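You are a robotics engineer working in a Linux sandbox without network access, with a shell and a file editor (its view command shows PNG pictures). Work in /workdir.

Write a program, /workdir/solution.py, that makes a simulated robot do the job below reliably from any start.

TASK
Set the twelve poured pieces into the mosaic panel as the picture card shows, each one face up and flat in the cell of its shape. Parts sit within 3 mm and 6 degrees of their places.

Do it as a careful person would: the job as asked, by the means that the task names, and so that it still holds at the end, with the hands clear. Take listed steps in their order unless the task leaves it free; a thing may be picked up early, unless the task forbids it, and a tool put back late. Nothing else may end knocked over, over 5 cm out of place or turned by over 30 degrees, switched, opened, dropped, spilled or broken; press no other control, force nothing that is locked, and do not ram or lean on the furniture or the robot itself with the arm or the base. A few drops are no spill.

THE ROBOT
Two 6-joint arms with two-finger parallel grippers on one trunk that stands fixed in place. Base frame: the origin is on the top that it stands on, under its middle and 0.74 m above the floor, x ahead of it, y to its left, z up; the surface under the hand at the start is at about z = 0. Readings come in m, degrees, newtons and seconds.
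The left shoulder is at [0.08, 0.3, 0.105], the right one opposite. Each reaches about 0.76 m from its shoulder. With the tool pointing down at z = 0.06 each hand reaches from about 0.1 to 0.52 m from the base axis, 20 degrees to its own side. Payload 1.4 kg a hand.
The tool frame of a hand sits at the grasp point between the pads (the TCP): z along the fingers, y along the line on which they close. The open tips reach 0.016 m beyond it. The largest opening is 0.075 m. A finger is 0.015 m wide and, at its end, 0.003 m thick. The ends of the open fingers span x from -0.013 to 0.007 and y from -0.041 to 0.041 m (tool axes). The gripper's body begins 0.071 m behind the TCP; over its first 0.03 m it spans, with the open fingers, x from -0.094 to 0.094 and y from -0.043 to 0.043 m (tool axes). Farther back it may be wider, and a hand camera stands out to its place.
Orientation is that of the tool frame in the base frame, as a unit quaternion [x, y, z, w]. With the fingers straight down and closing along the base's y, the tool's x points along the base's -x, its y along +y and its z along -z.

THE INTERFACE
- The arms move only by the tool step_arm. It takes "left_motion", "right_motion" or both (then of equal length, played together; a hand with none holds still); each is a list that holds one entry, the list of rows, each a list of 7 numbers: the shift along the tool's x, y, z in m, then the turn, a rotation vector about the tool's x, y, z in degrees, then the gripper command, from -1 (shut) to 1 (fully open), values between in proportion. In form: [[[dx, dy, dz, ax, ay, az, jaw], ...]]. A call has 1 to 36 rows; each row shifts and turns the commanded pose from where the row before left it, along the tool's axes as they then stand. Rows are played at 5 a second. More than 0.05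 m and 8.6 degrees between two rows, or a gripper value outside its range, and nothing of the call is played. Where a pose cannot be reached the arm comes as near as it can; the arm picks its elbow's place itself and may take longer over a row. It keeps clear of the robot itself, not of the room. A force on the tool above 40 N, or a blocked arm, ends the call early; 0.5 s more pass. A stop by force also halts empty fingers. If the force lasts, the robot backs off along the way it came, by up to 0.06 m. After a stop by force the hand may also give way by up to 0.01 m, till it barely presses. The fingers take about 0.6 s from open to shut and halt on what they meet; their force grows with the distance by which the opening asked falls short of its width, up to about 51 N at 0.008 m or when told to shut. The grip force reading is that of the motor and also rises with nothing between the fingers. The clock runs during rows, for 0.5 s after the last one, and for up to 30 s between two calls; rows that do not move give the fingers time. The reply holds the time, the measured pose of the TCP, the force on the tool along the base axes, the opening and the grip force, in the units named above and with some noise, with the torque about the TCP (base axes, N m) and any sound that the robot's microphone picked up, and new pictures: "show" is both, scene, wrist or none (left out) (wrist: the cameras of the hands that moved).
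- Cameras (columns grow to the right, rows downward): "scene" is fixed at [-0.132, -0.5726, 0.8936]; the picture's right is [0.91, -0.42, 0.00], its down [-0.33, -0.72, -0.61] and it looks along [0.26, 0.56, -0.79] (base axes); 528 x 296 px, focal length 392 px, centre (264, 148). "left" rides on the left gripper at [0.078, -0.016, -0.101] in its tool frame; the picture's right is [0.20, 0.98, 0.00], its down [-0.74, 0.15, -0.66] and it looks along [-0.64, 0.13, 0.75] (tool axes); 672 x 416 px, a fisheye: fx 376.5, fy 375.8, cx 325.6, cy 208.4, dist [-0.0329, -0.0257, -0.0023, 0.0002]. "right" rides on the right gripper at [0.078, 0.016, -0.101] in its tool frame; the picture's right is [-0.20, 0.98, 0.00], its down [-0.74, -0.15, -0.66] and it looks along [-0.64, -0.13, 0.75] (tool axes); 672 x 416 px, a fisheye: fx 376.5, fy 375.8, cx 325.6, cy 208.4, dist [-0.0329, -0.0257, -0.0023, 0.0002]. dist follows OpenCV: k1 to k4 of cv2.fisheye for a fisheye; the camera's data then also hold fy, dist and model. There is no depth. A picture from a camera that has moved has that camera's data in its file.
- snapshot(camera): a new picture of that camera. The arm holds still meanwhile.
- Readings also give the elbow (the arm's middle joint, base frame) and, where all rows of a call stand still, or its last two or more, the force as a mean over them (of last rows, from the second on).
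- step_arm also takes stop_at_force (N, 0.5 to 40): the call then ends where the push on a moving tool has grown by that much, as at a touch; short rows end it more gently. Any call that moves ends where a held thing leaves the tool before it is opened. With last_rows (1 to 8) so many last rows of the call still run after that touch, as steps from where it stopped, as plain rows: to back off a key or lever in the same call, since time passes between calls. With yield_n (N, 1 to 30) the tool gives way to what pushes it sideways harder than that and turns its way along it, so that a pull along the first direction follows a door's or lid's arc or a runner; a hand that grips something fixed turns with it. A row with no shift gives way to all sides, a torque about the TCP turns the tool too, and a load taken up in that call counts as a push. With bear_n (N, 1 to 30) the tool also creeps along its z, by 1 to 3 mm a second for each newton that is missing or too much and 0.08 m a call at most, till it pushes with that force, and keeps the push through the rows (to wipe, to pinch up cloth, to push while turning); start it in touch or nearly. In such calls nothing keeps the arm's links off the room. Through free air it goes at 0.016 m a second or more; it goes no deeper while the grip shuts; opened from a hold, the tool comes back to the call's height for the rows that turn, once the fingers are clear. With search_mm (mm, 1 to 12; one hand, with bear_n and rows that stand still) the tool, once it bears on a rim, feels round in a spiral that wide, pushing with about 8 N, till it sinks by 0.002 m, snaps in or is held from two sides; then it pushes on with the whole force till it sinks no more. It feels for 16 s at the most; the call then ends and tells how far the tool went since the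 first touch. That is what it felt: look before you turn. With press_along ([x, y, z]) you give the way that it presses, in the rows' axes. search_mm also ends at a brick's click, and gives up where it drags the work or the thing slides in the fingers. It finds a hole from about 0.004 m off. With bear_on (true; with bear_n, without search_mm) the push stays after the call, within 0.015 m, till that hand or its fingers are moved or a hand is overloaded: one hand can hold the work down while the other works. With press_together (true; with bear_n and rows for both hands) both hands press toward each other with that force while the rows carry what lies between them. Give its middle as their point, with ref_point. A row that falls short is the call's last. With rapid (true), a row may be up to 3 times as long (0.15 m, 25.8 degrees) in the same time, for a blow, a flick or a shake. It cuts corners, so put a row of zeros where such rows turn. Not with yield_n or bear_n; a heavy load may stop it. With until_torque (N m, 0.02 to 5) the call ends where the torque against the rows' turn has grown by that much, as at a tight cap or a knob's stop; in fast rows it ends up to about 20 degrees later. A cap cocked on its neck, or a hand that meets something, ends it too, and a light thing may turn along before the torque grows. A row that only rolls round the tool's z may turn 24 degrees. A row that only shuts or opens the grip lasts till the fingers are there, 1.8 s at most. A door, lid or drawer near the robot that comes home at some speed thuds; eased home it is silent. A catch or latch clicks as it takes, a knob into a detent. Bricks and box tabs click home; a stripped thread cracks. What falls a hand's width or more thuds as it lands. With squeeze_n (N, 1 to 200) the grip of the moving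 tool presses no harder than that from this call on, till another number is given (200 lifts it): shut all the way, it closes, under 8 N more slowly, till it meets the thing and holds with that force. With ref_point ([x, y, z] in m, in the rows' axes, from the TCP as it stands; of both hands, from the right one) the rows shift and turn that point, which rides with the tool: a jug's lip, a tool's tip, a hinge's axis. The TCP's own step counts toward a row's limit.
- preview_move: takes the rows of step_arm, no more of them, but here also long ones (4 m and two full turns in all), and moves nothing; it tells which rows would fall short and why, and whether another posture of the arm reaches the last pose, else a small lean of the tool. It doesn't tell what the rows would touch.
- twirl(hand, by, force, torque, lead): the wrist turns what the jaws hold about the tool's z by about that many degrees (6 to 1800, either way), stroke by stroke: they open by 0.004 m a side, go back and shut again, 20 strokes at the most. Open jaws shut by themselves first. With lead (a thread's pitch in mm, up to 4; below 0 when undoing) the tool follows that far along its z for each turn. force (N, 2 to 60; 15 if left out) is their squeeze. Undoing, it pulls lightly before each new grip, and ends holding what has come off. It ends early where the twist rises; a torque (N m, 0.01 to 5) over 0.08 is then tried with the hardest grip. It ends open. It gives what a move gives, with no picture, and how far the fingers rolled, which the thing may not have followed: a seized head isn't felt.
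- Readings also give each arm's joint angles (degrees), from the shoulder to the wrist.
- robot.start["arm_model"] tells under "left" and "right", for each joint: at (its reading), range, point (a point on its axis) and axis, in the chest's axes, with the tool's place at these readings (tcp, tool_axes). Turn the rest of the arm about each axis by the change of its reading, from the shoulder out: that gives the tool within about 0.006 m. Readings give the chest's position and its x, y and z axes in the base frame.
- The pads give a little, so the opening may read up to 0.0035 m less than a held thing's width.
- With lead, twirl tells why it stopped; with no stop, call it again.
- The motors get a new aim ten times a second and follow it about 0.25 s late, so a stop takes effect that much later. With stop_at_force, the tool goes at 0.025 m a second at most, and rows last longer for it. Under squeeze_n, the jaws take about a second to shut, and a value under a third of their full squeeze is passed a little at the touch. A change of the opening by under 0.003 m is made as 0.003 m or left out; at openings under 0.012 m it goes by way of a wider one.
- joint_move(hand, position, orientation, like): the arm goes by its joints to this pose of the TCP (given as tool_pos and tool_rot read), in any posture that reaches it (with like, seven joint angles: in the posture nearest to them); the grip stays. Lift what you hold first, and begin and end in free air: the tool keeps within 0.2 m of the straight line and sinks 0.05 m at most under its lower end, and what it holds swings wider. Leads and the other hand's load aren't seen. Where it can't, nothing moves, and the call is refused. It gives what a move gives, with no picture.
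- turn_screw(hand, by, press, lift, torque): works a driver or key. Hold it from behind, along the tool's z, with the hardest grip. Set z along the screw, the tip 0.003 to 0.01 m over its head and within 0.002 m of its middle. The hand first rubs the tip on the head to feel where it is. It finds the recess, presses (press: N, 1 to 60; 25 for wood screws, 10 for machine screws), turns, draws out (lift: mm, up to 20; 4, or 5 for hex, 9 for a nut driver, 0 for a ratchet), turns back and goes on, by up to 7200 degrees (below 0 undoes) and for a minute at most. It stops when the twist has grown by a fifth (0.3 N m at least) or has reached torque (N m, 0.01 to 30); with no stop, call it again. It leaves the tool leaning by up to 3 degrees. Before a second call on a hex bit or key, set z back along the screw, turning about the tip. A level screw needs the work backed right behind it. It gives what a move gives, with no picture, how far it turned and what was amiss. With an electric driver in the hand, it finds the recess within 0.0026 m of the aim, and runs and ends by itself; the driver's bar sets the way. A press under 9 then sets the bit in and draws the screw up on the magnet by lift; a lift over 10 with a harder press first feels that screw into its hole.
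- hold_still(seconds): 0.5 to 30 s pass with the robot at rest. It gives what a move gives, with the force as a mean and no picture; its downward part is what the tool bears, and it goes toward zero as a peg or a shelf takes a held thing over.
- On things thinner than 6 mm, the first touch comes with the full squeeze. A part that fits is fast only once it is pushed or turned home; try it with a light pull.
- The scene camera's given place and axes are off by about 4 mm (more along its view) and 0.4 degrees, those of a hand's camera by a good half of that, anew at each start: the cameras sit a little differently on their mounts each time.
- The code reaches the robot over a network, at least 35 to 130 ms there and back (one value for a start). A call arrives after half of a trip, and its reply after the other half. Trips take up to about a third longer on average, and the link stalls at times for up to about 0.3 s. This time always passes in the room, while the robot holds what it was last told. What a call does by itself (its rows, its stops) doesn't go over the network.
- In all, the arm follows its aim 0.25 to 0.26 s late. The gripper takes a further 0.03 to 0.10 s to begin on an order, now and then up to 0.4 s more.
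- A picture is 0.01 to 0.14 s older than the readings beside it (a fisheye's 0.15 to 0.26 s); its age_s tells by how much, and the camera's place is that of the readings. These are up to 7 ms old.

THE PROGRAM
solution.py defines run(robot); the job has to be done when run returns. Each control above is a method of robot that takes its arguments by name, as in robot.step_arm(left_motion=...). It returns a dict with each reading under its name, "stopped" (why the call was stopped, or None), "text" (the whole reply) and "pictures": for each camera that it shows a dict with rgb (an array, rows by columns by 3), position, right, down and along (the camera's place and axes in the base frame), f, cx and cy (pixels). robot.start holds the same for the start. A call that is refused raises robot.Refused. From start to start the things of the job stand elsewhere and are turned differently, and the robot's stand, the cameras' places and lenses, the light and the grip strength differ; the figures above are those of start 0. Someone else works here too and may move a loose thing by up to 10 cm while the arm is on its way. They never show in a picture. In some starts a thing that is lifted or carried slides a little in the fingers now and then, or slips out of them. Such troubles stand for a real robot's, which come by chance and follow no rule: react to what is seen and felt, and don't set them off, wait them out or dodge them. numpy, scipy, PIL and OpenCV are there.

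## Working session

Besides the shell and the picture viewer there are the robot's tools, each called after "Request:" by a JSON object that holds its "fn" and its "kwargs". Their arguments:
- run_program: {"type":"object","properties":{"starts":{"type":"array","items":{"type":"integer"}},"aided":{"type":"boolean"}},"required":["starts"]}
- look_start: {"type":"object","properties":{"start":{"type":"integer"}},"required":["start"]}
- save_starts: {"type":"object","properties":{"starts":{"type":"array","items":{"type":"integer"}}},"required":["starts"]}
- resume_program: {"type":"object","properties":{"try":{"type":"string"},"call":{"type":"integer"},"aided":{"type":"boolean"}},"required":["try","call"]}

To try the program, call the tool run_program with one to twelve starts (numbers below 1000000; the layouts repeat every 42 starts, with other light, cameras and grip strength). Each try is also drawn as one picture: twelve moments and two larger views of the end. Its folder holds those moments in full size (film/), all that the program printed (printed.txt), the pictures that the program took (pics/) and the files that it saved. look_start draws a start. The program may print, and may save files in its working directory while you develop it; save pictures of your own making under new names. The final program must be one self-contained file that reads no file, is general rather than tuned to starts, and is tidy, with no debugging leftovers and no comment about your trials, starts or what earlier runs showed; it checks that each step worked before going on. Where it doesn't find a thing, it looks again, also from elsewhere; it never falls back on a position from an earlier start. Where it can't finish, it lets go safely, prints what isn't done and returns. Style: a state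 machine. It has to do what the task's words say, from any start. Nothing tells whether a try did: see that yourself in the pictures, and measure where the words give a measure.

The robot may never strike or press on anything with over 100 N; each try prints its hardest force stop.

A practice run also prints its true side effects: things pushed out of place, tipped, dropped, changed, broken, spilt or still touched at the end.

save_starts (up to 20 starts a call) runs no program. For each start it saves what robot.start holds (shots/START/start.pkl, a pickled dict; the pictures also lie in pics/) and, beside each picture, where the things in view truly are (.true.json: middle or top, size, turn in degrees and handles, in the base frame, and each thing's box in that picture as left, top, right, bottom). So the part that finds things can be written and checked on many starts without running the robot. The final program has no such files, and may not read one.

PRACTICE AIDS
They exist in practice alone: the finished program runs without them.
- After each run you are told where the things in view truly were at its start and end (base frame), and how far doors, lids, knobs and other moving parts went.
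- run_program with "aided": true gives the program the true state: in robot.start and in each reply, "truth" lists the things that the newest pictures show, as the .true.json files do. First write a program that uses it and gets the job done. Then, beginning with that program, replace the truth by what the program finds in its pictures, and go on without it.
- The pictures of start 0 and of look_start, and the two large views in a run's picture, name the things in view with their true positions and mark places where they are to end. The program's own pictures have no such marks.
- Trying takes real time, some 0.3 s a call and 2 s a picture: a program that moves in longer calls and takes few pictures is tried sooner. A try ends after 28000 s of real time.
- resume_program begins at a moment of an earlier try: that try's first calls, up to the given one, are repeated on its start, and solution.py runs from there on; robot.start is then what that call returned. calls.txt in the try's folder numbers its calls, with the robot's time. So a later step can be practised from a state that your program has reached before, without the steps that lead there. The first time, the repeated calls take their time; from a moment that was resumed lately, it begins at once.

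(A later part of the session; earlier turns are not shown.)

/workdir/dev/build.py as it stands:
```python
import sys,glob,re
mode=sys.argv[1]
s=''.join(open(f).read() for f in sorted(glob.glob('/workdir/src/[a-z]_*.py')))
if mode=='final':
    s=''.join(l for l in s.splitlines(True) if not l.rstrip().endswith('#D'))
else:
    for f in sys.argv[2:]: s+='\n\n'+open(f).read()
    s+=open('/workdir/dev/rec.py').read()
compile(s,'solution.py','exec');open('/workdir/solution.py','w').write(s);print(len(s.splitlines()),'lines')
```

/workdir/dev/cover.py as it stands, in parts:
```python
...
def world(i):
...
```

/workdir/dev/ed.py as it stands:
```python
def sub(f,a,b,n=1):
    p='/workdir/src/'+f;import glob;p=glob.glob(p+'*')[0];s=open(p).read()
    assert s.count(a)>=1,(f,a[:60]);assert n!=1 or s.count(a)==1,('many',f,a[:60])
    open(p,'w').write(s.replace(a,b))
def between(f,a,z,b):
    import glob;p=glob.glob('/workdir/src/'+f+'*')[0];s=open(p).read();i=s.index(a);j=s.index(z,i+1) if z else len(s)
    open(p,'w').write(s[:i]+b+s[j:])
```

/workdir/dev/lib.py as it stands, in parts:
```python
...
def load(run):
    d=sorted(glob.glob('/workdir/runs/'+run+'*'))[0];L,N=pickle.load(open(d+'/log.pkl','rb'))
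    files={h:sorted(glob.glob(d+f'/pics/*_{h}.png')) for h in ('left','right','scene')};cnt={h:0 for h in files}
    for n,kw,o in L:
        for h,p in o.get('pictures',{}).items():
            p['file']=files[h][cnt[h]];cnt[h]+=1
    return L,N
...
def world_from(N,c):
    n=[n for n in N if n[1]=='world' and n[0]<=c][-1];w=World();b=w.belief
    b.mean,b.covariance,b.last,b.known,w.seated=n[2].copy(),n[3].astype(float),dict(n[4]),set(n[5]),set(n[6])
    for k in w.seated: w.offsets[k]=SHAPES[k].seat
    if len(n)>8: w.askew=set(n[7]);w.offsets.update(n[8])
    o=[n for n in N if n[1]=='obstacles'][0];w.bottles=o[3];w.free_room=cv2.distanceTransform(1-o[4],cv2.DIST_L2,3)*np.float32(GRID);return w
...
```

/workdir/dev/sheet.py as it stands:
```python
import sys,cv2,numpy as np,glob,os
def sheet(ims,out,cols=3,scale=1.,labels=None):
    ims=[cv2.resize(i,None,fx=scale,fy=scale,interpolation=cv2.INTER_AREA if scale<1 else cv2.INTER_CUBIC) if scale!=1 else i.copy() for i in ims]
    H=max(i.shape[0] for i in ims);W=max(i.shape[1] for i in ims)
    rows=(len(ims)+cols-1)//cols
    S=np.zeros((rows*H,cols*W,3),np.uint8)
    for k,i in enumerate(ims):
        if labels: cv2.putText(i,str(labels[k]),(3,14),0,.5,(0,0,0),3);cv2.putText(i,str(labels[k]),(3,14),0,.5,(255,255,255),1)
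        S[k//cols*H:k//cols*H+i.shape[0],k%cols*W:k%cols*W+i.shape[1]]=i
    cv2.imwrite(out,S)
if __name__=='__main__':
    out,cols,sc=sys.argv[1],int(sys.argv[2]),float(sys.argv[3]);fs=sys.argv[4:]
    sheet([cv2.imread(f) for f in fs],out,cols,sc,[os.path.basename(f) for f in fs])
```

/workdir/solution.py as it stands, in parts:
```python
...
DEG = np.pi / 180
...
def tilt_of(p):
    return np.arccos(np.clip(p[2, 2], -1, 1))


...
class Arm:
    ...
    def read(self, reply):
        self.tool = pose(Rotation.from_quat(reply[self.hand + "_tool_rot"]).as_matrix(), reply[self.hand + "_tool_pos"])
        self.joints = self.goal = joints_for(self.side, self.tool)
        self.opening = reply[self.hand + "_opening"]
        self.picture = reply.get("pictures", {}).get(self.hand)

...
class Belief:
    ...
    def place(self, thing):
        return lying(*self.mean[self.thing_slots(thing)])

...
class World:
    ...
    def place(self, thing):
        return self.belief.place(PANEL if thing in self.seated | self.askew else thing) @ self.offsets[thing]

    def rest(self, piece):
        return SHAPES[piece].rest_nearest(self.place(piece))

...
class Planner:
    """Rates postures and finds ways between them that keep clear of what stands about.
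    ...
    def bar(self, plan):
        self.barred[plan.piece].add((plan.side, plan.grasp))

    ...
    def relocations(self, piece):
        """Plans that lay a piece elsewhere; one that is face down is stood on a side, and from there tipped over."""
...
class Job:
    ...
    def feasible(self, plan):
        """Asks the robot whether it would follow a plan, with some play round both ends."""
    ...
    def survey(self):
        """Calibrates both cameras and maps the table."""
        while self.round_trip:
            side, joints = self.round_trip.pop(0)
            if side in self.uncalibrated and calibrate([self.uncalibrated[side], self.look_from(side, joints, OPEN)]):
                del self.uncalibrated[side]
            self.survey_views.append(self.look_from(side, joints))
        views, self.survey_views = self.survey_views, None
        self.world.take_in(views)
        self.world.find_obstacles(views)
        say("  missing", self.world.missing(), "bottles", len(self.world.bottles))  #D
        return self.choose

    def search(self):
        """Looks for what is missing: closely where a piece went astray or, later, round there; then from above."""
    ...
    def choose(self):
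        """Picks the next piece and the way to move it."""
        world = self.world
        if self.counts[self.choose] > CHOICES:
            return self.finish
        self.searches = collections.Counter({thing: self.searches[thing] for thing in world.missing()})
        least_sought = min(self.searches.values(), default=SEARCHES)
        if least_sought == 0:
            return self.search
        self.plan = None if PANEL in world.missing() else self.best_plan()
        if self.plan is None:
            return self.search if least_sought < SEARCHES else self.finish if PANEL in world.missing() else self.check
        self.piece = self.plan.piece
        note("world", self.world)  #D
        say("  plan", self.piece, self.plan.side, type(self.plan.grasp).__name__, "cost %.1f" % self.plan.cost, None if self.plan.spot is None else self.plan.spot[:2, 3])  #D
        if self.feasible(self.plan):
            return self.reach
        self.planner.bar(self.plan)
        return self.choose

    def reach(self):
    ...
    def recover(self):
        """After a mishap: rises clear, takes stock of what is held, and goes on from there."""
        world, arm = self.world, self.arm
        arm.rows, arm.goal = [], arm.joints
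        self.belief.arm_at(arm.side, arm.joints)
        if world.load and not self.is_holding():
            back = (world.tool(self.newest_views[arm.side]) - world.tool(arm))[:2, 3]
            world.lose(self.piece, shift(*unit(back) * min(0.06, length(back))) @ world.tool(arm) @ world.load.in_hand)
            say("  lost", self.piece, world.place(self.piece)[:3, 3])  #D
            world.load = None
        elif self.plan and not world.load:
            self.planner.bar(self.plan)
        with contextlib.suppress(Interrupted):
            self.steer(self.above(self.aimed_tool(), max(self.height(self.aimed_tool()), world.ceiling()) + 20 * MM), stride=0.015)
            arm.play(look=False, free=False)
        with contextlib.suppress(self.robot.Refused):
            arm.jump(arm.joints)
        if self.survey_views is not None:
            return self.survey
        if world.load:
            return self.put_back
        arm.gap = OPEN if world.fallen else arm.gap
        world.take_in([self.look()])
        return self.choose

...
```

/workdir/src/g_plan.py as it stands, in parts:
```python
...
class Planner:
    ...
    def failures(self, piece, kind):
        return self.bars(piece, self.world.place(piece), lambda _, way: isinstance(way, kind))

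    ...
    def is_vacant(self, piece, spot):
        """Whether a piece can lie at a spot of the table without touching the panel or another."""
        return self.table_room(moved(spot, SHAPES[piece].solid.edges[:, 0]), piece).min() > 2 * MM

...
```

```bash
cd /workdir; cat > /tmp/ed3.py <<'E'
exec(open('/workdir/dev/ed.py').read())
sub('h_', '''        if self.feasible(self.plan):
            return self.reach
        self.planner.bar(self.plan)
        return self.choose
''', '''        self.planner.bar(self.plan)
        return self.reach if self.feasible(self.plan) else self.choose
''')
sub('h_', '''            return self.choose
        self.planner.bar(self.plan)
        return self.slide if''', '''            return self.choose
        return self.slide if''')
sub('h_', '''        elif self.plan and not world.load:
            self.planner.bar(self.plan)
''', '')
E
python /tmp/ed3.py; grep -n "\.bar(" src/*; python dev/build.py dev; python -m pyflakes solution.py 2>&1 | head; rm -rf /tmp/src_018; cp -r src /tmp/src_018
cat > /tmp/t1.py <<'E'
exec(open('/workdir/dev/lib.py').read())
L,N=load('017_start14')
w=world_from(N,84);p=Planner(w)
print(w.askew,w.rest(10),w.place(10))
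t=time.time()
for pl in p.relocations(10)[:6]: print(pl.cost,pl.side,type(pl.grasp).__name__,pl.grasp.rest,180-tilt_of(w.place(10)@pl.grasp.tool)/DEG,pl.spot[:3,3])
print(time.time()-t)
pl=p.relocations(10)[0];p.bar(pl);print(p.failures(10,Grasp),p.failures(10,Touch),p.relocations(10)[0].cost, p.is_vacant(10,pl.spot))
w=world_from(N,75);p=Planner(w)
print(w.askew,w.rest(10),w.place(10))
for pl in p.relocations(10)[:3]: print(pl.cost,pl.side,type(pl.grasp).__name__,pl.grasp.rest,180-tilt_of(w.place(10)@pl.grasp.tool)/DEG,pl.spot[:3,3])
E
python /tmp/t1.py
```

```text
src/h_job.py:229:        self.planner.bar(self.plan)
2257 lines
python3.13: No module named pyflakes
{10} 2 [[-0.67  0.74 -0.04  0.36]
 [-0.4  -0.31  0.86 -0.32]
 [ 0.63  0.59  0.5   0.02]
 [ 0.    0.    0.    1.  ]]
6.9710346792193585 -1 Grasp 0 39.14446504131229 [0.26 0.   0.  ]
7.000799977504995 -1 Grasp 0 39.14446504131229 [0.26 0.   0.  ]
7.081592573652724 -1 Grasp 0 39.14446504131229 [ 0.2  -0.06  0.  ]
7.097531808283729 -1 Grasp 0 39.14446504131229 [0.2 0.  0. ]
7.147641771564839 -1 Grasp 0 39.14446504131229 [0.2  0.08 0.  ]
7.163064757457473 -1 Grasp 0 39.14446504131229 [0.22 0.14 0.  ]
6.157683849334717
1 0 7.28890585554884 True
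set() 2 [[-0.62  0.67 -0.41  0.36]
 [-0.28  0.3   0.91 -0.3 ]
 [ 0.73  0.68  0.    0.03]
 [ 0.    0.    0.    1.  ]]
25.0 -1 Touch 2 0.0007136562098537524 [ 0.39 -0.35  0.03]
25.0 -1 Touch 2 0.0007136562098537524 [ 0.39 -0.35  0.03]
25.0 -1 Touch 2 0.0007136562098537524 [ 0.39 -0.35  0.03]
```

Request:
{"fn": "run_program", "kwargs": {"starts": [7,37,39,22,23,24,25,26,27,28,30,32], "aided": true}}

```text
start 7: the program ran to its end; ended at 511 s after 199 calls; force stops 0; side effects: none; picture: runs/018_start7/film.png
truly, at the start (base frame, m): mosaic panel middle [0.35, 0.09, 0.011], turned -90.0 degrees; poured mosaic piece middle [0.405, -0.089, 0.008], turned 30.0 degrees; poured mosaic piece middle [0.344, 0.366, 0.008], turned -83.0 degrees; poured mosaic piece middle [0.254, -0.232, 0.008], turned -104.0 degrees; poured mosaic piece middle [0.411, 0.266, 0.008], turned 7.0 degrees; poured mosaic piece middle [0.283, -0.13, 0.008], turned -152.0 degrees; poured mosaic piece middle [0.141, 0.119, 0.008], turned -51.0 degrees; poured mosaic piece middle [0.273, 0.503, 0.008], turned -131.0 degrees; poured mosaic piece middle [0.169, 0.369, 0.008], turned -78.0 degrees; poured mosaic piece middle [0.601, -0.203, 0.008], turned 52.0 degrees; poured mosaic piece middle [0.174, 0.009, 0.008], turned -1.0 degrees; poured mosaic piece middle [0.263, 0.26, 0.008], turned -13.0 degrees; poured mosaic piece middle [0.48, -0.161, 0.008], turned -78.0 degrees; grooved mold wall middle [0.38, -0.37, 0.02], turned -180.0 degrees; grooved mold wall middle [0.38, -0.445, 0.02], turned -180.0 degrees; picture card middle [0.59, 0.128, 0.133], turned -88.0 degrees
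truly, at the end (base frame, m): mosaic panel middle [0.35, 0.09, 0.011], turned -90.0 degrees; poured mosaic piece middle [0.301, 0.165, 0.022], turned -90.0 degrees; poured mosaic piece middle [0.306, 0.121, 0.022], turned -90.0 degrees; poured mosaic piece middle [0.298, 0.07, 0.022], turned -90.0 degrees; poured mosaic piece middle [0.305, 0.018, 0.022], turned -90.0 degrees; poured mosaic piece middle [0.353, 0.162, 0.022], turned -91.0 degrees; poured mosaic piece middle [0.356, 0.108, 0.022], turned -89.0 degrees; poured mosaic piece middle [0.34, 0.062, 0.022], turned -90.0 degrees; poured mosaic piece middle [0.36, 0.016, 0.022], turned -90.0 degrees; poured mosaic piece middle [0.401, 0.169, 0.022], turned -90.0 degrees; poured mosaic piece middle [0.398, 0.123, 0.022], turned -90.0 degrees; poured mosaic piece middle [0.395, 0.068, 0.022], turned -91.0 degrees; poured mosaic piece middle [0.403, 0.02, 0.022], turned -90.0 degrees; grooved mold wall middle [0.38, -0.445, 0.02], turned -180.0 degrees; grooved mold wall middle [0.38, -0.37, 0.02], turned -180.0 degrees; mold base plate middle [0.34, -0.67, 0.038], turned -90.0 degrees
All twelve pieces are set.
{'begin': 1, 'survey': 1, 'choose': 19, 'search': 1, 'reach': 17, 'grip': 17, 'carry': 13, 'insert': 12, 'inspect': 16, 'recover': 2, 'check': 1, 'finish': 1} cpu 48 MB 240
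['110   interrupted: stopped in row 4 (right hand): the held thing left ', '170   interrupted: stopped in row 5 (right hand): the held thing left ']

start 37: the program ran to its end; ended at 500 s after 191 calls; force stops 0; side effects: none; picture: runs/018_start37/film.png
truly, at the start (base frame, m): mosaic panel middle [0.35, 0.34, 0.011], turned -90.0 degrees; poured mosaic piece middle [0.435, 0.132, 0.008], turned 116.0 degrees; poured mosaic piece middle [0.361, 0.736, 0.008], turned -6.0 degrees; poured mosaic piece middle [0.466, 0.038, 0.008], turned -26.0 degrees; poured mosaic piece middle [0.256, 0.697, 0.008], turned -158.0 degrees; poured mosaic piece middle [0.346, 0.155, 0.008], turned -56.0 degrees; poured mosaic piece middle [0.235, 0.608, 0.008], turned 31.0 degrees; poured mosaic piece middle [0.596, 0.619, 0.008], turned -2.0 degrees; poured mosaic piece middle [0.209, 0.469, 0.008], turned -60.0 degrees; poured mosaic piece middle [0.477, 0.347, 0.008], turned 26.0 degrees; poured mosaic piece middle [0.204, 0.352, 0.008], turned -5.0 degrees; poured mosaic piece middle [0.073, 0.459, 0.008], turned -11.0 degrees; poured mosaic piece middle [0.619, 0.052, 0.008], turned 0.0 degrees; round mold core middle [0.47, -0.34, 0.009], turned -90.0 degrees; grooved mold wall middle [0.38, -0.195, 0.02], turned -180.0 degrees; mold base plate middle [0.34, -0.42, 0.038], turned -90.0 degrees
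truly, at the end (base frame, m): mosaic panel middle [0.35, 0.34, 0.011], turned -90.0 degrees; poured mosaic piece middle [0.3, 0.415, 0.022], turned -90.0 degrees; poured mosaic piece middle [0.305, 0.37, 0.022], turned -90.0 degrees; poured mosaic piece middle [0.297, 0.32, 0.022], turned -90.0 degrees; poured mosaic piece middle [0.306, 0.268, 0.022], turned -90.0 degrees; poured mosaic piece middle [0.353, 0.413, 0.022], turned -90.0 degrees; poured mosaic piece middle [0.356, 0.358, 0.022], turned -91.0 degrees; poured mosaic piece middle [0.341, 0.312, 0.022], turned -90.0 degrees; poured mosaic piece middle [0.36, 0.266, 0.022], turned -89.0 degrees; poured mosaic piece middle [0.401, 0.419, 0.022], turned -89.0 degrees; poured mosaic piece middle [0.399, 0.372, 0.022], turned -90.0 degrees; poured mosaic piece middle [0.395, 0.318, 0.022], turned -90.0 degrees; poured mosaic piece middle [0.403, 0.271, 0.022], turned -89.0 degrees; mold base plate middle [0.34, -0.42, 0.038], turned -90.0 degrees; mold divider middle [0.271, -0.655, 0.026], turned -90.0 degrees; mold divider middle [0.307, -0.655, 0.026], turned -90.0 degrees
All twelve pieces are set.
{'begin': 1, 'survey': 1, 'choose': 22, 'reach': 19, 'grip': 16, 'carry': 12, 'insert': 12, 'inspect': 17, 'slide': 2, 'check': 2, 'search': 1, 'finish': 1} cpu 42 MB 240
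[]

start 39: the program ran to its end; ended at 530 s after 203 calls; force stops 0; side effects: none; picture: runs/018_start39/film.png
truly, at the start (base frame, m): mosaic panel middle [0.35, -0.16, 0.011], turned -90.0 degrees; poured mosaic piece middle [0.212, -0.203, 0.008], turned -103.0 degrees; poured mosaic piece middle [0.592, 0.132, 0.008], turned -83.0 degrees; poured mosaic piece middle [0.486, -0.393, 0.008], turned 105.0 degrees; poured mosaic piece middle [0.097, 0.167, 0.008], turned -12.0 degrees; poured mosaic piece middle [0.321, -0.425, 0.008], turned -107.0 degrees; poured mosaic piece middle [0.243, 0.153, 0.008], turned -53.0 degrees; poured mosaic piece middle [0.444, 0.085, 0.008], turned -163.0 degrees; poured mosaic piece middle [0.084, -0.056, 0.008], turned 100.0 degrees; poured mosaic piece middle [0.495, -0.479, 0.008], turned -139.0 degrees; poured mosaic piece middle [0.169, -0.103, 0.008], turned -23.0 degrees; poured mosaic piece middle [0.414, 0.191, 0.008], turned 72.0 degrees; poured mosaic piece middle [0.499, -0.276, 0.008], turned 145.0 degrees; paint bottle middle [0.64, 0.21, 0.093], turned -100.0 degrees; paint bottle middle [0.67, 0.29, 0.093], turned -80.0 degrees; picture card middle [0.647, -0.145, 0.133], turned -90.0 degrees
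truly, at the end (base frame, m): mosaic panel middle [0.35, -0.16, 0.011], turned -90.0 degrees; poured mosaic piece middle [0.3, -0.086, 0.022], turned -90.0 degrees; poured mosaic piece middle [0.305, -0.13, 0.022], turned -89.0 degrees; poured mosaic piece middle [0.297, -0.18, 0.022], turned -91.0 degrees; poured mosaic piece middle [0.306, -0.232, 0.022], turned -90.0 degrees; poured mosaic piece middle [0.352, -0.087, 0.022], turned -90.0 degrees; poured mosaic piece middle [0.356, -0.142, 0.022], turned -90.0 degrees; poured mosaic piece middle [0.341, -0.188, 0.022], turned -90.0 degrees; poured mosaic piece middle [0.36, -0.234, 0.022], turned -90.0 degrees; poured mosaic piece middle [0.399, -0.08, 0.022], turned -90.0 degrees; poured mosaic piece middle [0.399, -0.127, 0.022], turned -89.0 degrees; poured mosaic piece middle [0.396, -0.182, 0.022], turned -89.0 degrees; poured mosaic piece middle [0.403, -0.229, 0.022], turned -90.0 degrees; grooved mold wall middle [0.38, -0.62, 0.02], turned -180.0 degrees; grooved mold wall middle [0.38, -0.695, 0.02], turned -180.0 degrees
All twelve pieces are set.
{'begin': 1, 'survey': 1, 'choose': 26, 'reach': 21, 'grip': 16, 'carry': 12, 'insert': 12, 'inspect': 18, 'slide': 3, 'recover': 1, 'search': 2, 'check': 2, 'finish': 1} cpu 59 MB 240
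[]

start 22: the program ran to its end; ended at 478 s after 202 calls; force stops 0; side effects: none; picture: runs/018_start22/film.png
truly, at the start (base frame, m): mosaic panel middle [0.387, 0.04, 0.011], turned 94.0 degrees; poured mosaic piece middle [0.195, 0.005, 0.008], turned -165.0 degrees; poured mosaic piece middle [0.589, 0.306, 0.008], turned -40.0 degrees; poured mosaic piece middle [0.209, -0.106, 0.008], turned 5.0 degrees; poured mosaic piece middle [0.438, 0.381, 0.008], turned 166.0 degrees; poured mosaic piece middle [0.187, -0.185, 0.008], turned 33.0 degrees; poured mosaic piece middle [0.153, 0.183, 0.008], turned 178.0 degrees; poured mosaic piece middle [0.416, 0.212, 0.008], turned -175.0 degrees; poured mosaic piece middle [0.095, 0.012, 0.008], turned -91.0 degrees; poured mosaic piece middle [0.352, -0.253, 0.008], turned 177.0 degrees; poured mosaic piece middle [0.517, -0.26, 0.008], turned -94.0 degrees; poured mosaic piece middle [0.2, 0.341, 0.008], turned 66.0 degrees; poured mosaic piece middle [0.389, -0.147, 0.008], turned -154.0 degrees; grooved mold wall middle [0.38, -0.42, 0.02], turned -180.0 degrees; grooved mold wall middle [0.38, -0.495, 0.02], turned -180.0 degrees; paint bottle middle [0.64, 0.41, 0.093], turned -100.0 degrees
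truly, at the end (base frame, m): mosaic panel middle [0.387, 0.04, 0.011], turned 94.0 degrees; poured mosaic piece middle [0.441, -0.03, 0.022], turned 94.0 degrees; poured mosaic piece middle [0.433, 0.014, 0.022], turned 93.0 degrees; poured mosaic piece middle [0.438, 0.065, 0.022], turned 95.0 degrees; poured mosaic piece middle [0.425, 0.115, 0.022], turned 95.0 degrees; poured mosaic piece middle [0.39, -0.032, 0.022], turned 95.0 degrees; poured mosaic piece middle [0.383, 0.022, 0.022], turned 94.0 degrees; poured mosaic piece middle [0.394, 0.069, 0.022], turned 94.0 degrees; poured mosaic piece middle [0.37, 0.114, 0.022], turned 95.0 degrees; poured mosaic piece middle [0.343, -0.043, 0.022], turned 94.0 degrees; poured mosaic piece middle [0.341, 0.004, 0.022], turned 95.0 degrees; poured mosaic piece middle [0.339, 0.059, 0.022], turned 94.0 degrees; poured mosaic piece middle [0.329, 0.105, 0.022], turned 94.0 degrees; grooved mold wall middle [0.38, -0.42, 0.02], turned -180.0 degrees; grooved mold wall middle [0.38, -0.495, 0.02], turned -180.0 degrees; mold base plate middle [0.34, -0.72, 0.038], turned -90.0 degrees
All twelve pieces are set.
{'begin': 1, 'survey': 1, 'choose': 23, 'reach': 21, 'grip': 19, 'carry': 13, 'insert': 12, 'inspect': 14, 'recover': 5, 'check': 1, 'finish': 1} cpu 46 MB 239
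['33   interrupted: stopped in row 8 (left hand): the held thing left th', '40   interrupted: stopped in row 9 (left hand): the held thing left th', '49   interrupted: stopped in row 5 (left hand): the held thing left th', '152   interrupted: stopped in row 8 (left hand): the held thing left t']

start 23: the program ran to its end; ended at 450 s after 177 calls; force stops 0; side effects: none; picture: runs/018_start23/film.png
truly, at the start (base frame, m): mosaic panel middle [0.304, 0.064, 0.011], turned -89.0 degrees; poured mosaic piece middle [0.161, 0.352, 0.008], turned -42.0 degrees; poured mosaic piece middle [0.221, -0.16, 0.008], turned -124.0 degrees; poured mosaic piece middle [0.138, -0.01, 0.008], turned -174.0 degrees; poured mosaic piece middle [0.394, -0.156, 0.008], turned 79.0 degrees; poured mosaic piece middle [0.312, 0.314, 0.008], turned -146.0 degrees; poured mosaic piece middle [0.411, 0.233, 0.008], turned 160.0 degrees; poured mosaic piece middle [0.304, -0.126, 0.008], turned -82.0 degrees; poured mosaic piece middle [0.441, 0.006, 0.008], turned -12.0 degrees; poured mosaic piece middle [0.398, 0.417, 0.008], turned -100.0 degrees; poured mosaic piece middle [0.418, -0.273, 0.008], turned -20.0 degrees; grooved mold wall middle [0.33, -0.42, 0.02], turned -180.0 degrees; paint bottle middle [0.59, 0.41, 0.093], turned -100.0 degrees; grooved mold wall middle [0.33, -0.495, 0.02], turned -180.0 degrees; paint bottle middle [0.62, 0.49, 0.093], turned -80.0 degrees; picture card middle [0.592, 0.032, 0.133], turned -92.0 degrees
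truly, at the end (base frame, m): mosaic panel middle [0.304, 0.064, 0.011], turned -89.0 degrees; poured mosaic piece middle [0.253, 0.138, 0.022], turned -89.0 degrees; poured mosaic piece middle [0.259, 0.093, 0.022], turned -88.0 degrees; poured mosaic piece middle [0.251, 0.043, 0.022], turned -89.0 degrees; poured mosaic piece middle [0.261, -0.009, 0.022], turned -89.0 degrees; poured mosaic piece middle [0.305, 0.137, 0.022], turned -90.0 degrees; poured mosaic piece middle [0.31, 0.082, 0.022], turned -89.0 degrees; poured mosaic piece middle [0.295, 0.036, 0.022], turned -89.0 degrees; poured mosaic piece middle [0.315, -0.009, 0.022], turned -89.0 degrees; poured mosaic piece middle [0.353, 0.144, 0.022], turned -89.0 degrees; poured mosaic piece middle [0.352, 0.098, 0.022], turned -89.0 degrees; poured mosaic piece middle [0.35, 0.043, 0.022], turned -89.0 degrees; poured mosaic piece middle [0.357, -0.004, 0.022], turned -89.0 degrees; grooved mold wall middle [0.33, -0.42, 0.02], turned -180.0 degrees; grooved mold wall middle [0.33, -0.495, 0.02], turned -180.0 degrees; round mold core middle [0.42, -0.64, 0.009], turned -90.0 degrees
All twelve pieces are set.
{'begin': 1, 'survey': 1, 'choose': 20, 'reach': 16, 'search': 2, 'grip': 14, 'carry': 12, 'insert': 12, 'inspect': 14, 'check': 1, 'finish': 1} cpu 42 MB 240
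[]

start 24: the program ran to its end; ended at 416 s after 162 calls; force stops 0; side effects: none; picture: runs/018_start24/film.png
truly, at the start (base frame, m): mosaic panel middle [0.345, 0.152, 0.011], turned -90.0 degrees; poured mosaic piece middle [0.489, 0.192, 0.008], turned -144.0 degrees; poured mosaic piece middle [0.457, 0.36, 0.008], turned -130.0 degrees; poured mosaic piece middle [0.364, -0.074, 0.008], turned -112.0 degrees; poured mosaic piece middle [0.267, 0.507, 0.008], turned -130.0 degrees; poured mosaic piece middle [0.571, -0.131, 0.008], turned -22.0 degrees; poured mosaic piece middle [0.132, 0.168, 0.008], turned 31.0 degrees; poured mosaic piece middle [0.179, 0.334, 0.008], turned 167.0 degrees; poured mosaic piece middle [0.307, 0.391, 0.008], turned -81.0 degrees; poured mosaic piece middle [0.137, -0.047, 0.008], turned 44.0 degrees; poured mosaic piece middle [0.155, 0.051, 0.008], turned -141.0 degrees; poured mosaic piece middle [0.493, 0.545, 0.008], turned -101.0 degrees; poured mosaic piece middle [0.565, -0.232, 0.008], turned 85.0 degrees; grooved mold wall middle [0.38, -0.32, 0.02], turned -180.0 degrees; grooved mold wall middle [0.38, -0.395, 0.02], turned -180.0 degrees; round mold core middle [0.47, -0.54, 0.009], turned -90.0 degrees
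truly, at the end (base frame, m): mosaic panel middle [0.345, 0.152, 0.011], turned -90.0 degrees; poured mosaic piece middle [0.296, 0.227, 0.022], turned -90.0 degrees; poured mosaic piece middle [0.3, 0.183, 0.022], turned -89.0 degrees; poured mosaic piece middle [0.293, 0.132, 0.022], turned -90.0 degrees; poured mosaic piece middle [0.301, 0.08, 0.022], turned -90.0 degrees; poured mosaic piece middle [0.348, 0.224, 0.022], turned -90.0 degrees; poured mosaic piece middle [0.352, 0.17, 0.022], turned -90.0 degrees; poured mosaic piece middle [0.336, 0.124, 0.022], turned -90.0 degrees; poured mosaic piece middle [0.356, 0.078, 0.022], turned -89.0 degrees; poured mosaic piece middle [0.396, 0.232, 0.022], turned -90.0 degrees; poured mosaic piece middle [0.394, 0.185, 0.022], turned -90.0 degrees; poured mosaic piece middle [0.391, 0.131, 0.022], turned -90.0 degrees; poured mosaic piece middle [0.398, 0.083, 0.022], turned -90.0 degrees; grooved mold wall middle [0.38, -0.395, 0.02], turned -180.0 degrees; grooved mold wall middle [0.38, -0.32, 0.02], turned -180.0 degrees; mold base plate middle [0.34, -0.62, 0.038], turned -90.0 degrees
All twelve pieces are set.
{'begin': 1, 'survey': 1, 'choose': 18, 'reach': 17, 'grip': 16, 'carry': 12, 'insert': 12, 'inspect': 15, 'recover': 1, 'check': 1, 'finish': 1} cpu 41 MB 240
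['101   interrupted: out of reach']

start 25: the program ran to its end; ended at 507 s after 186 calls; force stops 0; side effects: none; picture: runs/018_start25/film.png
truly, at the start (base frame, m): mosaic panel middle [0.362, 0.066, 0.011], turned -163.0 degrees; poured mosaic piece middle [0.284, -0.158, 0.008], turned 88.0 degrees; poured mosaic piece middle [0.521, 0.324, 0.008], turned -84.0 degrees; poured mosaic piece middle [0.584, -0.23, 0.008], turned -22.0 degrees; poured mosaic piece middle [0.13, 0.074, 0.008], turned 143.0 degrees; poured mosaic piece middle [0.192, -0.272, 0.008], turned -57.0 degrees; poured mosaic piece middle [0.378, 0.3, 0.008], turned 100.0 degrees; poured mosaic piece middle [0.161, 0.181, 0.008], turned -143.0 degrees; poured mosaic piece middle [0.288, 0.251, 0.008], turned 51.0 degrees; poured mosaic piece middle [0.414, -0.307, 0.008], turned -50.0 degrees; poured mosaic piece middle [0.177, -0.044, 0.008], turned -152.0 degrees; poured mosaic piece middle [0.378, 0.445, 0.008], turned 76.0 degrees; poured mosaic piece middle [0.098, -0.143, 0.008], turned -4.0 degrees; grooved mold wall middle [0.38, -0.42, 0.02], turned -180.0 degrees; grooved mold wall middle [0.38, -0.495, 0.02], turned -180.0 degrees; paint bottle middle [0.64, 0.41, 0.093], turned -100.0 degrees
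truly, at the end (base frame, m): mosaic panel middle [0.362, 0.066, 0.011], turned -163.0 degrees; poured mosaic piece middle [0.42, 0.135, 0.022], turned -164.0 degrees; poured mosaic piece middle [0.378, 0.117, 0.022], turned -164.0 degrees; poured mosaic piece middle [0.328, 0.111, 0.022], turned -163.0 degrees; poured mosaic piece middle [0.281, 0.088, 0.022], turned -162.0 degrees; poured mosaic piece middle [0.432, 0.085, 0.022], turned -163.0 degrees; poured mosaic piece middle [0.382, 0.066, 0.022], turned -163.0 degrees; poured mosaic piece middle [0.333, 0.068, 0.022], turned -163.0 degrees; poured mosaic piece middle [0.295, 0.034, 0.022], turned -163.0 degrees; poured mosaic piece middle [0.452, 0.041, 0.022], turned -164.0 degrees; poured mosaic piece middle [0.408, 0.03, 0.022], turned -163.0 degrees; poured mosaic piece middle [0.354, 0.016, 0.022], turned -163.0 degrees; poured mosaic piece middle [0.311, -0.003, 0.022], turned -163.0 degrees; grooved mold wall middle [0.38, -0.42, 0.02], turned -180.0 degrees; grooved mold wall middle [0.38, -0.495, 0.02], turned -180.0 degrees; mold base plate middle [0.34, -0.72, 0.038], turned -90.0 degrees
All twelve pieces are set.
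{'begin': 1, 'survey': 1, 'choose': 17, 'reach': 16, 'grip': 16, 'carry': 12, 'insert': 12, 'inspect': 16, 'check': 1, 'finish': 1} cpu 43 MB 240
[]

start 26: the program ran to its end; ended at 454 s after 182 calls; force stops 0; side effects: none; picture: runs/018_start26/film.png
truly, at the start (base frame, m): mosaic panel middle [0.371, -0.047, 0.011], turned -84.0 degrees; poured mosaic piece middle [0.244, -0.234, 0.008], turned 86.0 degrees; poured mosaic piece middle [0.468, 0.249, 0.008], turned -5.0 degrees; poured mosaic piece middle [0.375, -0.391, 0.008], turned -133.0 degrees; poured mosaic piece middle [0.373, 0.288, 0.008], turned 150.0 degrees; poured mosaic piece middle [0.226, -0.446, 0.008], turned -106.0 degrees; poured mosaic piece middle [0.465, 0.135, 0.008], turned -5.0 degrees; poured mosaic piece middle [0.356, 0.179, 0.008], turned 35.0 degrees; poured mosaic piece middle [0.439, -0.282, 0.008], turned -127.0 degrees; poured mosaic piece middle [0.183, 0.042, 0.008], turned -1.0 degrees; poured mosaic piece middle [0.106, -0.03, 0.008], turned -99.0 degrees; poured mosaic piece middle [0.263, -0.365, 0.008], turned -89.0 degrees; grooved mold wall middle [0.38, -0.52, 0.02], turned -180.0 degrees; paint bottle middle [0.64, 0.31, 0.093], turned -100.0 degrees; paint bottle middle [0.67, 0.39, 0.093], turned -80.0 degrees; grooved mold wall middle [0.38, -0.595, 0.02], turned -180.0 degrees
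truly, at the end (base frame, m): mosaic panel middle [0.371, -0.047, 0.011], turned -84.0 degrees; poured mosaic piece middle [0.323, -0.022, 0.022], turned -84.0 degrees; poured mosaic piece middle [0.32, -0.073, 0.022], turned -85.0 degrees; poured mosaic piece middle [0.333, -0.123, 0.022], turned -84.0 degrees; poured mosaic piece middle [0.366, 0.025, 0.022], turned -85.0 degrees; poured mosaic piece middle [0.374, -0.028, 0.022], turned -84.0 degrees; poured mosaic piece middle [0.364, -0.077, 0.022], turned -84.0 degrees; poured mosaic piece middle [0.388, -0.119, 0.022], turned -84.0 degrees; poured mosaic piece middle [0.413, 0.036, 0.022], turned -85.0 degrees; poured mosaic piece middle [0.416, -0.009, 0.022], turned -84.0 degrees; poured mosaic piece middle [0.419, -0.064, 0.022], turned -84.0 degrees; poured mosaic piece middle [0.429, -0.111, 0.022], turned -84.0 degrees; grooved mold wall middle [0.38, -0.52, 0.02], turned -180.0 degrees; grooved mold wall middle [0.38, -0.595, 0.02], turned -180.0 degrees; round mold core middle [0.47, -0.74, 0.009], turned -90.0 degrees; paint bottle middle [0.64, 0.31, 0.093], turned -100.0 degrees
All twelve pieces are set.
{'begin': 1, 'survey': 1, 'choose': 18, 'reach': 17, 'grip': 15, 'carry': 13, 'insert': 13, 'inspect': 17, 'slide': 2, 'check': 1, 'finish': 1} cpu 43 MB 240
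[]

start 27: the program ran to its end; ended at 426 s after 168 calls; force stops 0; side effects: none; picture: runs/018_start27/film.png
truly, at the start (base frame, m): mosaic panel middle [0.235, 0.052, 0.011], turned -89.0 degrees; poured mosaic piece middle [0.399, -0.304, 0.008], turned -89.0 degrees; poured mosaic piece middle [0.413, 0.249, 0.008], turned -9.0 degrees; poured mosaic piece middle [0.36, -0.192, 0.008], turned -17.0 degrees; poured mosaic piece middle [0.515, 0.336, 0.008], turned -129.0 degrees; poured mosaic piece middle [0.554, -0.274, 0.008], turned -174.0 degrees; poured mosaic piece middle [0.31, 0.347, 0.008], turned 30.0 degrees; poured mosaic piece middle [0.419, 0.115, 0.008], turned -151.0 degrees; poured mosaic piece middle [0.433, -0.11, 0.008], turned 37.0 degrees; poured mosaic piece middle [0.303, -0.105, 0.008], turned 175.0 degrees; poured mosaic piece middle [0.426, 0.014, 0.008], turned 67.0 degrees; grooved mold wall middle [0.38, -0.42, 0.02], turned -180.0 degrees; grooved mold wall middle [0.38, -0.495, 0.02], turned -180.0 degrees; paint bottle middle [0.64, 0.41, 0.093], turned -100.0 degrees; paint bottle middle [0.67, 0.49, 0.093], turned -80.0 degrees; picture card middle [0.616, 0.028, 0.133], turned -92.0 degrees
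truly, at the end (base frame, m): mosaic panel middle [0.235, 0.052, 0.011], turned -89.0 degrees; poured mosaic piece middle [0.184, 0.126, 0.022], turned -89.0 degrees; poured mosaic piece middle [0.19, 0.081, 0.022], turned -89.0 degrees; poured mosaic piece middle [0.183, 0.03, 0.022], turned -89.0 degrees; poured mosaic piece middle [0.191, -0.021, 0.022], turned -89.0 degrees; poured mosaic piece middle [0.237, 0.124, 0.022], turned -89.0 degrees; poured mosaic piece middle [0.24, 0.069, 0.022], turned -89.0 degrees; poured mosaic piece middle [0.226, 0.023, 0.022], turned -89.0 degrees; poured mosaic piece middle [0.247, -0.021, 0.022], turned -89.0 degrees; poured mosaic piece middle [0.284, 0.131, 0.022], turned -89.0 degrees; poured mosaic piece middle [0.283, 0.085, 0.022], turned -88.0 degrees; poured mosaic piece middle [0.28, 0.031, 0.022], turned -89.0 degrees; poured mosaic piece middle [0.289, -0.016, 0.022], turned -90.0 degrees; grooved mold wall middle [0.38, -0.42, 0.02], turned -180.0 degrees; grooved mold wall middle [0.38, -0.495, 0.02], turned -180.0 degrees; mold base plate middle [0.34, -0.72, 0.038], turned -90.0 degrees
All twelve pieces are set.
{'begin': 1, 'survey': 1, 'choose': 15, 'reach': 14, 'grip': 12, 'carry': 12, 'insert': 12, 'inspect': 12, 'check': 1, 'finish': 1} cpu 33 MB 240
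[]

start 28: the program ran to its end; ended at 403 s after 155 calls; force stops 0; side effects: none; picture: runs/018_start28/film.png
truly, at the start (base frame, m): mosaic panel middle [0.35, 0.04, 0.011], turned -90.0 degrees; poured mosaic piece middle [0.471, -0.159, 0.008], turned 111.0 degrees; poured mosaic piece middle [0.451, 0.306, 0.008], turned -94.0 degrees; poured mosaic piece middle [0.349, -0.184, 0.008], turned 37.0 degrees; poured mosaic piece middle [0.19, 0.013, 0.008], turned 109.0 degrees; poured mosaic piece middle [0.237, -0.325, 0.008], turned 65.0 degrees; poured mosaic piece middle [0.166, 0.39, 0.008], turned 92.0 degrees; poured mosaic piece middle [0.266, 0.269, 0.008], turned -44.0 degrees; poured mosaic piece middle [0.16, 0.178, 0.008], turned 51.0 degrees; poured mosaic piece middle [0.169, -0.1, 0.008], turned -127.0 degrees; poured mosaic piece middle [0.334, -0.312, 0.008], turned -86.0 degrees; poured mosaic piece middle [0.407, 0.395, 0.008], turned 127.0 degrees; poured mosaic piece middle [0.493, 0.046, 0.008], turned 6.0 degrees; grooved mold wall middle [0.38, -0.42, 0.02], turned -180.0 degrees; grooved mold wall middle [0.38, -0.495, 0.02], turned -180.0 degrees; paint bottle middle [0.64, 0.41, 0.093], turned -100.0 degrees
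truly, at the end (base frame, m): mosaic panel middle [0.35, 0.04, 0.011], turned -90.0 degrees; poured mosaic piece middle [0.301, 0.116, 0.022], turned -90.0 degrees; poured mosaic piece middle [0.305, 0.071, 0.022], turned -89.0 degrees; poured mosaic piece middle [0.297, 0.019, 0.022], turned -91.0 degrees; poured mosaic piece middle [0.305, -0.031, 0.022], turned -90.0 degrees; poured mosaic piece middle [0.353, 0.113, 0.022], turned -90.0 degrees; poured mosaic piece middle [0.356, 0.058, 0.022], turned -90.0 degrees; poured mosaic piece middle [0.34, 0.012, 0.022], turned -90.0 degrees; poured mosaic piece middle [0.361, -0.034, 0.022], turned -90.0 degrees; poured mosaic piece middle [0.4, 0.119, 0.022], turned -90.0 degrees; poured mosaic piece middle [0.399, 0.073, 0.022], turned -90.0 degrees; poured mosaic piece middle [0.395, 0.018, 0.022], turned -88.0 degrees; poured mosaic piece middle [0.403, -0.029, 0.022], turned -90.0 degrees; grooved mold wall middle [0.38, -0.42, 0.02], turned -180.0 degrees; grooved mold wall middle [0.38, -0.495, 0.02], turned -180.0 degrees; mold base plate middle [0.34, -0.72, 0.038], turned -90.0 degrees
All twelve pieces are set.
{'begin': 1, 'survey': 1, 'choose': 14, 'reach': 13, 'grip': 13, 'carry': 12, 'insert': 12, 'inspect': 13, 'check': 1, 'finish': 1} cpu 33 MB 240
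[]

start 30: the program ran to its end; ended at 409 s after 153 calls; force stops 0; side effects: none; picture: runs/018_start30/film.png
truly, at the start (base frame, m): mosaic panel middle [0.287, 0.229, 0.011], turned -86.0 degrees; poured mosaic piece middle [0.237, -0.013, 0.008], turned 38.0 degrees; poured mosaic piece middle [0.226, 0.45, 0.008], turned 135.0 degrees; poured mosaic piece middle [0.396, -0.199, 0.008], turned -165.0 degrees; poured mosaic piece middle [0.432, 0.544, 0.008], turned -87.0 degrees; poured mosaic piece middle [0.282, -0.122, 0.008], turned -75.0 degrees; poured mosaic piece middle [0.136, 0.217, 0.008], turned -64.0 degrees; poured mosaic piece middle [0.248, 0.558, 0.008], turned 119.0 degrees; poured mosaic piece middle [0.103, 0.451, 0.008], turned 83.0 degrees; poured mosaic piece middle [0.023, -0.116, 0.008], turned 154.0 degrees; poured mosaic piece middle [0.15, 0.023, 0.008], turned 156.0 degrees; poured mosaic piece middle [0.122, 0.55, 0.008], turned -165.0 degrees; poured mosaic piece middle [0.439, 0.125, 0.008], turned -85.0 degrees; grooved mold wall middle [0.33, -0.27, 0.02], turned -180.0 degrees; grooved mold wall middle [0.33, -0.345, 0.02], turned -180.0 degrees; picture card middle [0.58, 0.217, 0.133], turned -91.0 degrees
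truly, at the end (base frame, m): mosaic panel middle [0.287, 0.229, 0.011], turned -86.0 degrees; poured mosaic piece middle [0.233, 0.3, 0.022], turned -86.0 degrees; poured mosaic piece middle [0.239, 0.255, 0.022], turned -86.0 degrees; poured mosaic piece middle [0.236, 0.205, 0.022], turned -86.0 degrees; poured mosaic piece middle [0.248, 0.154, 0.022], turned -86.0 degrees; poured mosaic piece middle [0.284, 0.301, 0.022], turned -86.0 degrees; poured mosaic piece middle [0.291, 0.248, 0.022], turned -86.0 degrees; poured mosaic piece middle [0.279, 0.201, 0.022], turned -86.0 degrees; poured mosaic piece middle [0.303, 0.156, 0.022], turned -86.0 degrees; poured mosaic piece middle [0.332, 0.311, 0.022], turned -86.0 degrees; poured mosaic piece middle [0.333, 0.266, 0.022], turned -85.0 degrees; poured mosaic piece middle [0.334, 0.211, 0.022], turned -86.0 degrees; poured mosaic piece middle [0.345, 0.164, 0.022], turned -86.0 degrees; grooved mold wall middle [0.33, -0.345, 0.02], turned -180.0 degrees; mold base plate middle [0.29, -0.57, 0.038], turned -90.0 degrees; grooved mold wall middle [0.33, -0.27, 0.02], turned -180.0 degrees
All twelve pieces are set.
{'begin': 1, 'survey': 1, 'choose': 14, 'reach': 13, 'grip': 13, 'carry': 12, 'insert': 12, 'inspect': 13, 'check': 1, 'finish': 1} cpu 35 MB 240
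[]

start 32: the program ran to its end; ended at 399 s after 153 calls; force stops 0; side effects: none; picture: runs/018_start32/film.png
truly, at the start (base frame, m): mosaic panel middle [0.391, -0.037, 0.011], turned 175.0 degrees; poured mosaic piece middle [0.233, -0.407, 0.008], turned -51.0 degrees; poured mosaic piece middle [0.558, 0.265, 0.008], turned -171.0 degrees; poured mosaic piece middle [0.364, -0.198, 0.008], turned -171.0 degrees; poured mosaic piece middle [0.349, 0.257, 0.008], turned 27.0 degrees; poured mosaic piece middle [0.135, -0.203, 0.008], turned -165.0 degrees; poured mosaic piece middle [0.461, 0.357, 0.008], turned 165.0 degrees; poured mosaic piece middle [0.451, 0.199, 0.008], turned 153.0 degrees; poured mosaic piece middle [0.261, 0.132, 0.008], turned -72.0 degrees; poured mosaic piece middle [0.302, -0.297, 0.008], turned -27.0 degrees; poured mosaic piece middle [0.183, -0.056, 0.008], turned 136.0 degrees; poured mosaic piece middle [0.214, 0.354, 0.008], turned 118.0 degrees; poured mosaic piece middle [0.251, -0.185, 0.008], turned 106.0 degrees; grooved mold wall middle [0.38, -0.47, 0.02], turned -180.0 degrees; paint bottle middle [0.64, 0.36, 0.093], turned -100.0 degrees; grooved mold wall middle [0.38, -0.545, 0.02], turned -180.0 degrees
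truly, at the end (base frame, m): mosaic panel middle [0.391, -0.037, 0.011], turned 175.0 degrees; poured mosaic piece middle [0.469, 0.005, 0.022], turned 175.0 degrees; poured mosaic piece middle [0.426, 0.004, 0.022], turned 175.0 degrees; poured mosaic piece middle [0.375, 0.017, 0.022], turned 175.0 degrees; poured mosaic piece middle [0.323, 0.013, 0.022], turned 175.0 degrees; poured mosaic piece middle [0.463, -0.047, 0.022], turned 175.0 degrees; poured mosaic piece middle [0.408, -0.045, 0.022], turned 175.0 degrees; poured mosaic piece middle [0.364, -0.026, 0.022], turned 175.0 degrees; poured mosaic piece middle [0.317, -0.041, 0.022], turned 175.0 degrees; poured mosaic piece middle [0.466, -0.095, 0.022], turned 175.0 degrees; poured mosaic piece middle [0.419, -0.088, 0.022], turned 175.0 degrees; poured mosaic piece middle [0.364, -0.081, 0.022], turned 175.0 degrees; poured mosaic piece middle [0.317, -0.084, 0.022], turned 174.0 degrees; grooved mold wall middle [0.38, -0.47, 0.02], turned -180.0 degrees; grooved mold wall middle [0.38, -0.545, 0.02], turned -180.0 degrees; round mold core middle [0.47, -0.69, 0.009], turned -90.0 degrees
All twelve pieces are set.
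{'begin': 1, 'survey': 1, 'choose': 14, 'reach': 13, 'grip': 13, 'carry': 12, 'insert': 12, 'inspect': 13, 'check': 1, 'finish': 1} cpu 34 MB 240
[]
```

```bash
cd /workdir; for s in 7 37 39 22 23 24 26 27; do echo "== $s"; python dev/brief.py 018_start$s | grep -v "None.*: reach grip carry insert inspect$" | grep -v "reach grip lay_down inspect$" | cut -c1-330; done
```

```text
== 7
 begin survey missing search@18
  PANEL [0.35, 0.09, 0.011] -90.0
45 3 1 Grasp 0.5 None [T@45 411 266 8 y7 t0]: reach grip carry slid insert inspect
104 11 -1 Grasp 3.3 None [T@104 480 -161 8 y-78 t0]: reach grip carry !110( the held thing left the tool;) recover lost(11 [ 0.46 -0.07 0. ])
163 8 -1 Grasp 9.9 [0.2 0.08] [T@163 601 -203 8 y52 t0]: reach grip lay_down !170( the held thing left the tool;) recover put_back lay_down slid inspect
184 8 1 Grasp 3.1 None [T@184 193 0 8 y-161 t0]: reach grip carry insert inspect check@196 finish
== 37
 begin survey missing
  PANEL [0.35, 0.34, 0.011] -90.0
18 4 1 Grasp 0.3 None [T@18 346 155 8 y-56 t0]: reach grip carry insert inspect askew([-1.92 -1.83 2.92 -2.98 -3.78 -1.54] True)
26 4 1 Touch 0.0 [0.35 0.41] [T@26 353 413 22 y-90 t0]: reach
127 11 1 Grasp 11.1 [0.42 0.1 ] [T@127 619 52 8 y0 t0]: reach grip
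130 6 1 Touch 16.4 [0.53 0.62] [T@130 596 619 8 y-2 t0]: reach slide inspect
155 11 1 Touch 14.6 [0.54 0.05] [T@155 619 52 8 y0 t0]: reach slide inspect
171 11 1 Grasp 1.2 None [T@171 423 95 8 y40 t0]: reach grip carry insert inspect check@182 search@189 check@190 finish
== 39
 begin survey missing
  PANEL [0.35, -0.16, 0.011] -90.0
34 0 -1 Grasp 1.2 None [T@34 212 -203 8 y-103 t0]: reach
36 0 -1 Grasp 1.2 None [T@36 191 -299 8 y-101 t0]: reach
73 8 -1 Grasp 3.4 None [T@73 495 -479 8 y-139 t0]: reach grip carry insert inspect askew([-3.61 -5.65 8.34 -0.82 -0.45 1.29] True)
81 8 -1 Touch 0.2 [ 0.41 -0.07] [T@81 396 -78 29 y-89 t0]: reach slide inspect askew([-3.15 1.47 1.4 0.8 11.52 5.26] True)
87 8 -1 Touch 0.0 [ 0.41 -0.07] [T@87 399 -77 25 y-84 t13]: reach slide inspect askew([-4.05 -0.61 2.41 0.88 11.67 5.25] True)
92 8 -1 Grasp 10.4 [ 0.2 -0.1] [T@92 399 -78 25 y-85 t13]: reach grip recover lost(8 [ 0.41 -0.06 0. ]) search@102
103 0 -1 Grasp 4.1 None [T@103 191 -299 8 y-101 t0]:
176 1 1 Touch 13.7 [0.52 0.15] [T@176 592 132 8 y-83 t0]: reach slide inspect
182 1 1 Grasp 2.2 None [T@182 518 135 8 y-83 t0]: reach grip carry insert inspect check@194 search@201 check@202 finish
== 22
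 begin survey missing
  PANEL [0.387, 0.04, 0.011] 94.0
18 6 1 Grasp 1.0 None [T@18 416 212 8 y-175 t0]: reach
28 3 1 Grasp 1.0 None [T@28 438 381 8 y166 t0]: reach grip !33( the held thing left the tool;) recover lost(3 [0.45 0.38 0. ])
36 5 1 Grasp 1.2 None [T@36 153 183 8 y178 t0]: reach grip !40( the held thing left the tool;) recover lost(5 [0.16 0.18 0. ])
43 10 1 Grasp 1.8 None [T@43 200 341 8 y66 t0]: reach grip carry !49( the held thing left the tool;) recover lost(10 [0.26 0.28 0. ])
61 2 1 Grasp 2.2 None [T@61 209 -106 8 y5 t0]: reach grip carry insert inspect askew([ 1.04 1.62 2.31 1.41 0.01 -0.08] True)
71 2 1 Touch 0.2 [0.45 0.06] [T@71 438 65 22 y95 t0]: reach
73 7 1 Grasp 2.5 None [T@73 95 12 8 y-91 t0]:
108 0 -1 Grasp 3.2 None [T@108 195 5 8 y-165 t0]: reach grip carry slid insert inspect
148 7 1 Grasp 6.0 None [T@148 95 12 8 y-91 t0]: reach grip !152( the held thing left the tool;) recover lost(7 [0.1 0.01 0. ])
163 1 1 Grasp 2.6 None [T@163 430 285 8 y-80 t0]: reach grip !168( the held thing left the tool;) recover lost(1 [0.44 0.28 0. ])
191 7 1 Grasp 0.8 None [T@191 154 106 8 y-79 t0]: reach grip carry slid insert inspect check@200 finish
== 23
 begin survey missing
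  PANEL [0.304, 0.064, 0.011] -89.0
18 6 1 Grasp 0.3 None [T@18 411 233 8 y160 t0]: reach search@21
123 11 -1 Grasp 1.8 None [T@123 418 -273 8 y-20 t0]: reach search@125
152 7 1 Grasp 4.9 None [T@152 168 246 8 y-174 t0]:
162 7 1 Grasp 1.2 None [T@162 235 299 8 y-159 t0]: reach grip carry insert inspect check@175 finish
== 24
 begin survey missing
  PANEL [0.345, 0.152, 0.011] -90.0
18 3 1 Grasp 0.5 None [T@18 267 507 8 y-130 t0]: reach
98 6 1 Grasp 7.7 None [T@98 179 334 8 y167 t0]: reach grip !101(out of reach) recover
148 11 1 Grasp 3.8 None [T@148 272 -40 8 y121 t0]: reach grip carry insert inspect check@159 finish
== 26
 begin survey missing
  PANEL [0.371, -0.047, 0.011] -84.0
86 8 -1 Grasp 3.4 None [T@86 439 -282 8 y-127 t0]: reach grip carry insert inspect askew([ -0.41 -2.82 3.88 -11.73 0.35 -1.01] True)
96 8 1 Touch 0.2 [0.41 0.03] [T@96 411 36 26 y-86 t12]: reach slide inspect askew([ -1.28 -3.5 5.42 -10.22 -5. -3.26] True)
102 8 1 Touch 0.2 [0.41 0.03] [T@102 411 36 26 y-84 t12]: reach slide inspect askew([ 1.52 -4.27 2.2 -9.41 -0.48 0.42] True)
118 8 1 Grasp 1.4 None [T@118 207 -111 8 y-119 t0]: reach grip carry slid insert inspect
171 7 -1 Grasp 3.2 None [T@171 164 25 8 y1 t0]: reach grip carry insert inspect check@180 finish
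== 27
 begin survey missing
  PANEL [0.235, 0.052, 0.011] -89.0
48 3 1 Grasp 2.4 None [T@48 515 336 8 y-129 t0]: reach grip carry insert inspect askew([ 2.12 -1.71 2.58 -1.52 0.78 0.53] True)
60 3 1 Touch 0.0 [ 0.2 -0.03] [T@60 191 -21 22 y-89 t0]: reach
126 4 -1 Grasp 3.9 None [T@126 554 -274 8 y-174 t0]: reach grip carry insert inspect askew([ 4.86 -1.72 3.9 -0.32 -3.77 0.57] True)
142 4 1 Touch 0.0 [0.25 0.12] [T@142 237 124 22 y-89 t0]: reach
155 7 1 Grasp 4.7 None [T@155 173 238 8 y121 t0]: reach grip carry insert inspect check@165 finish
```

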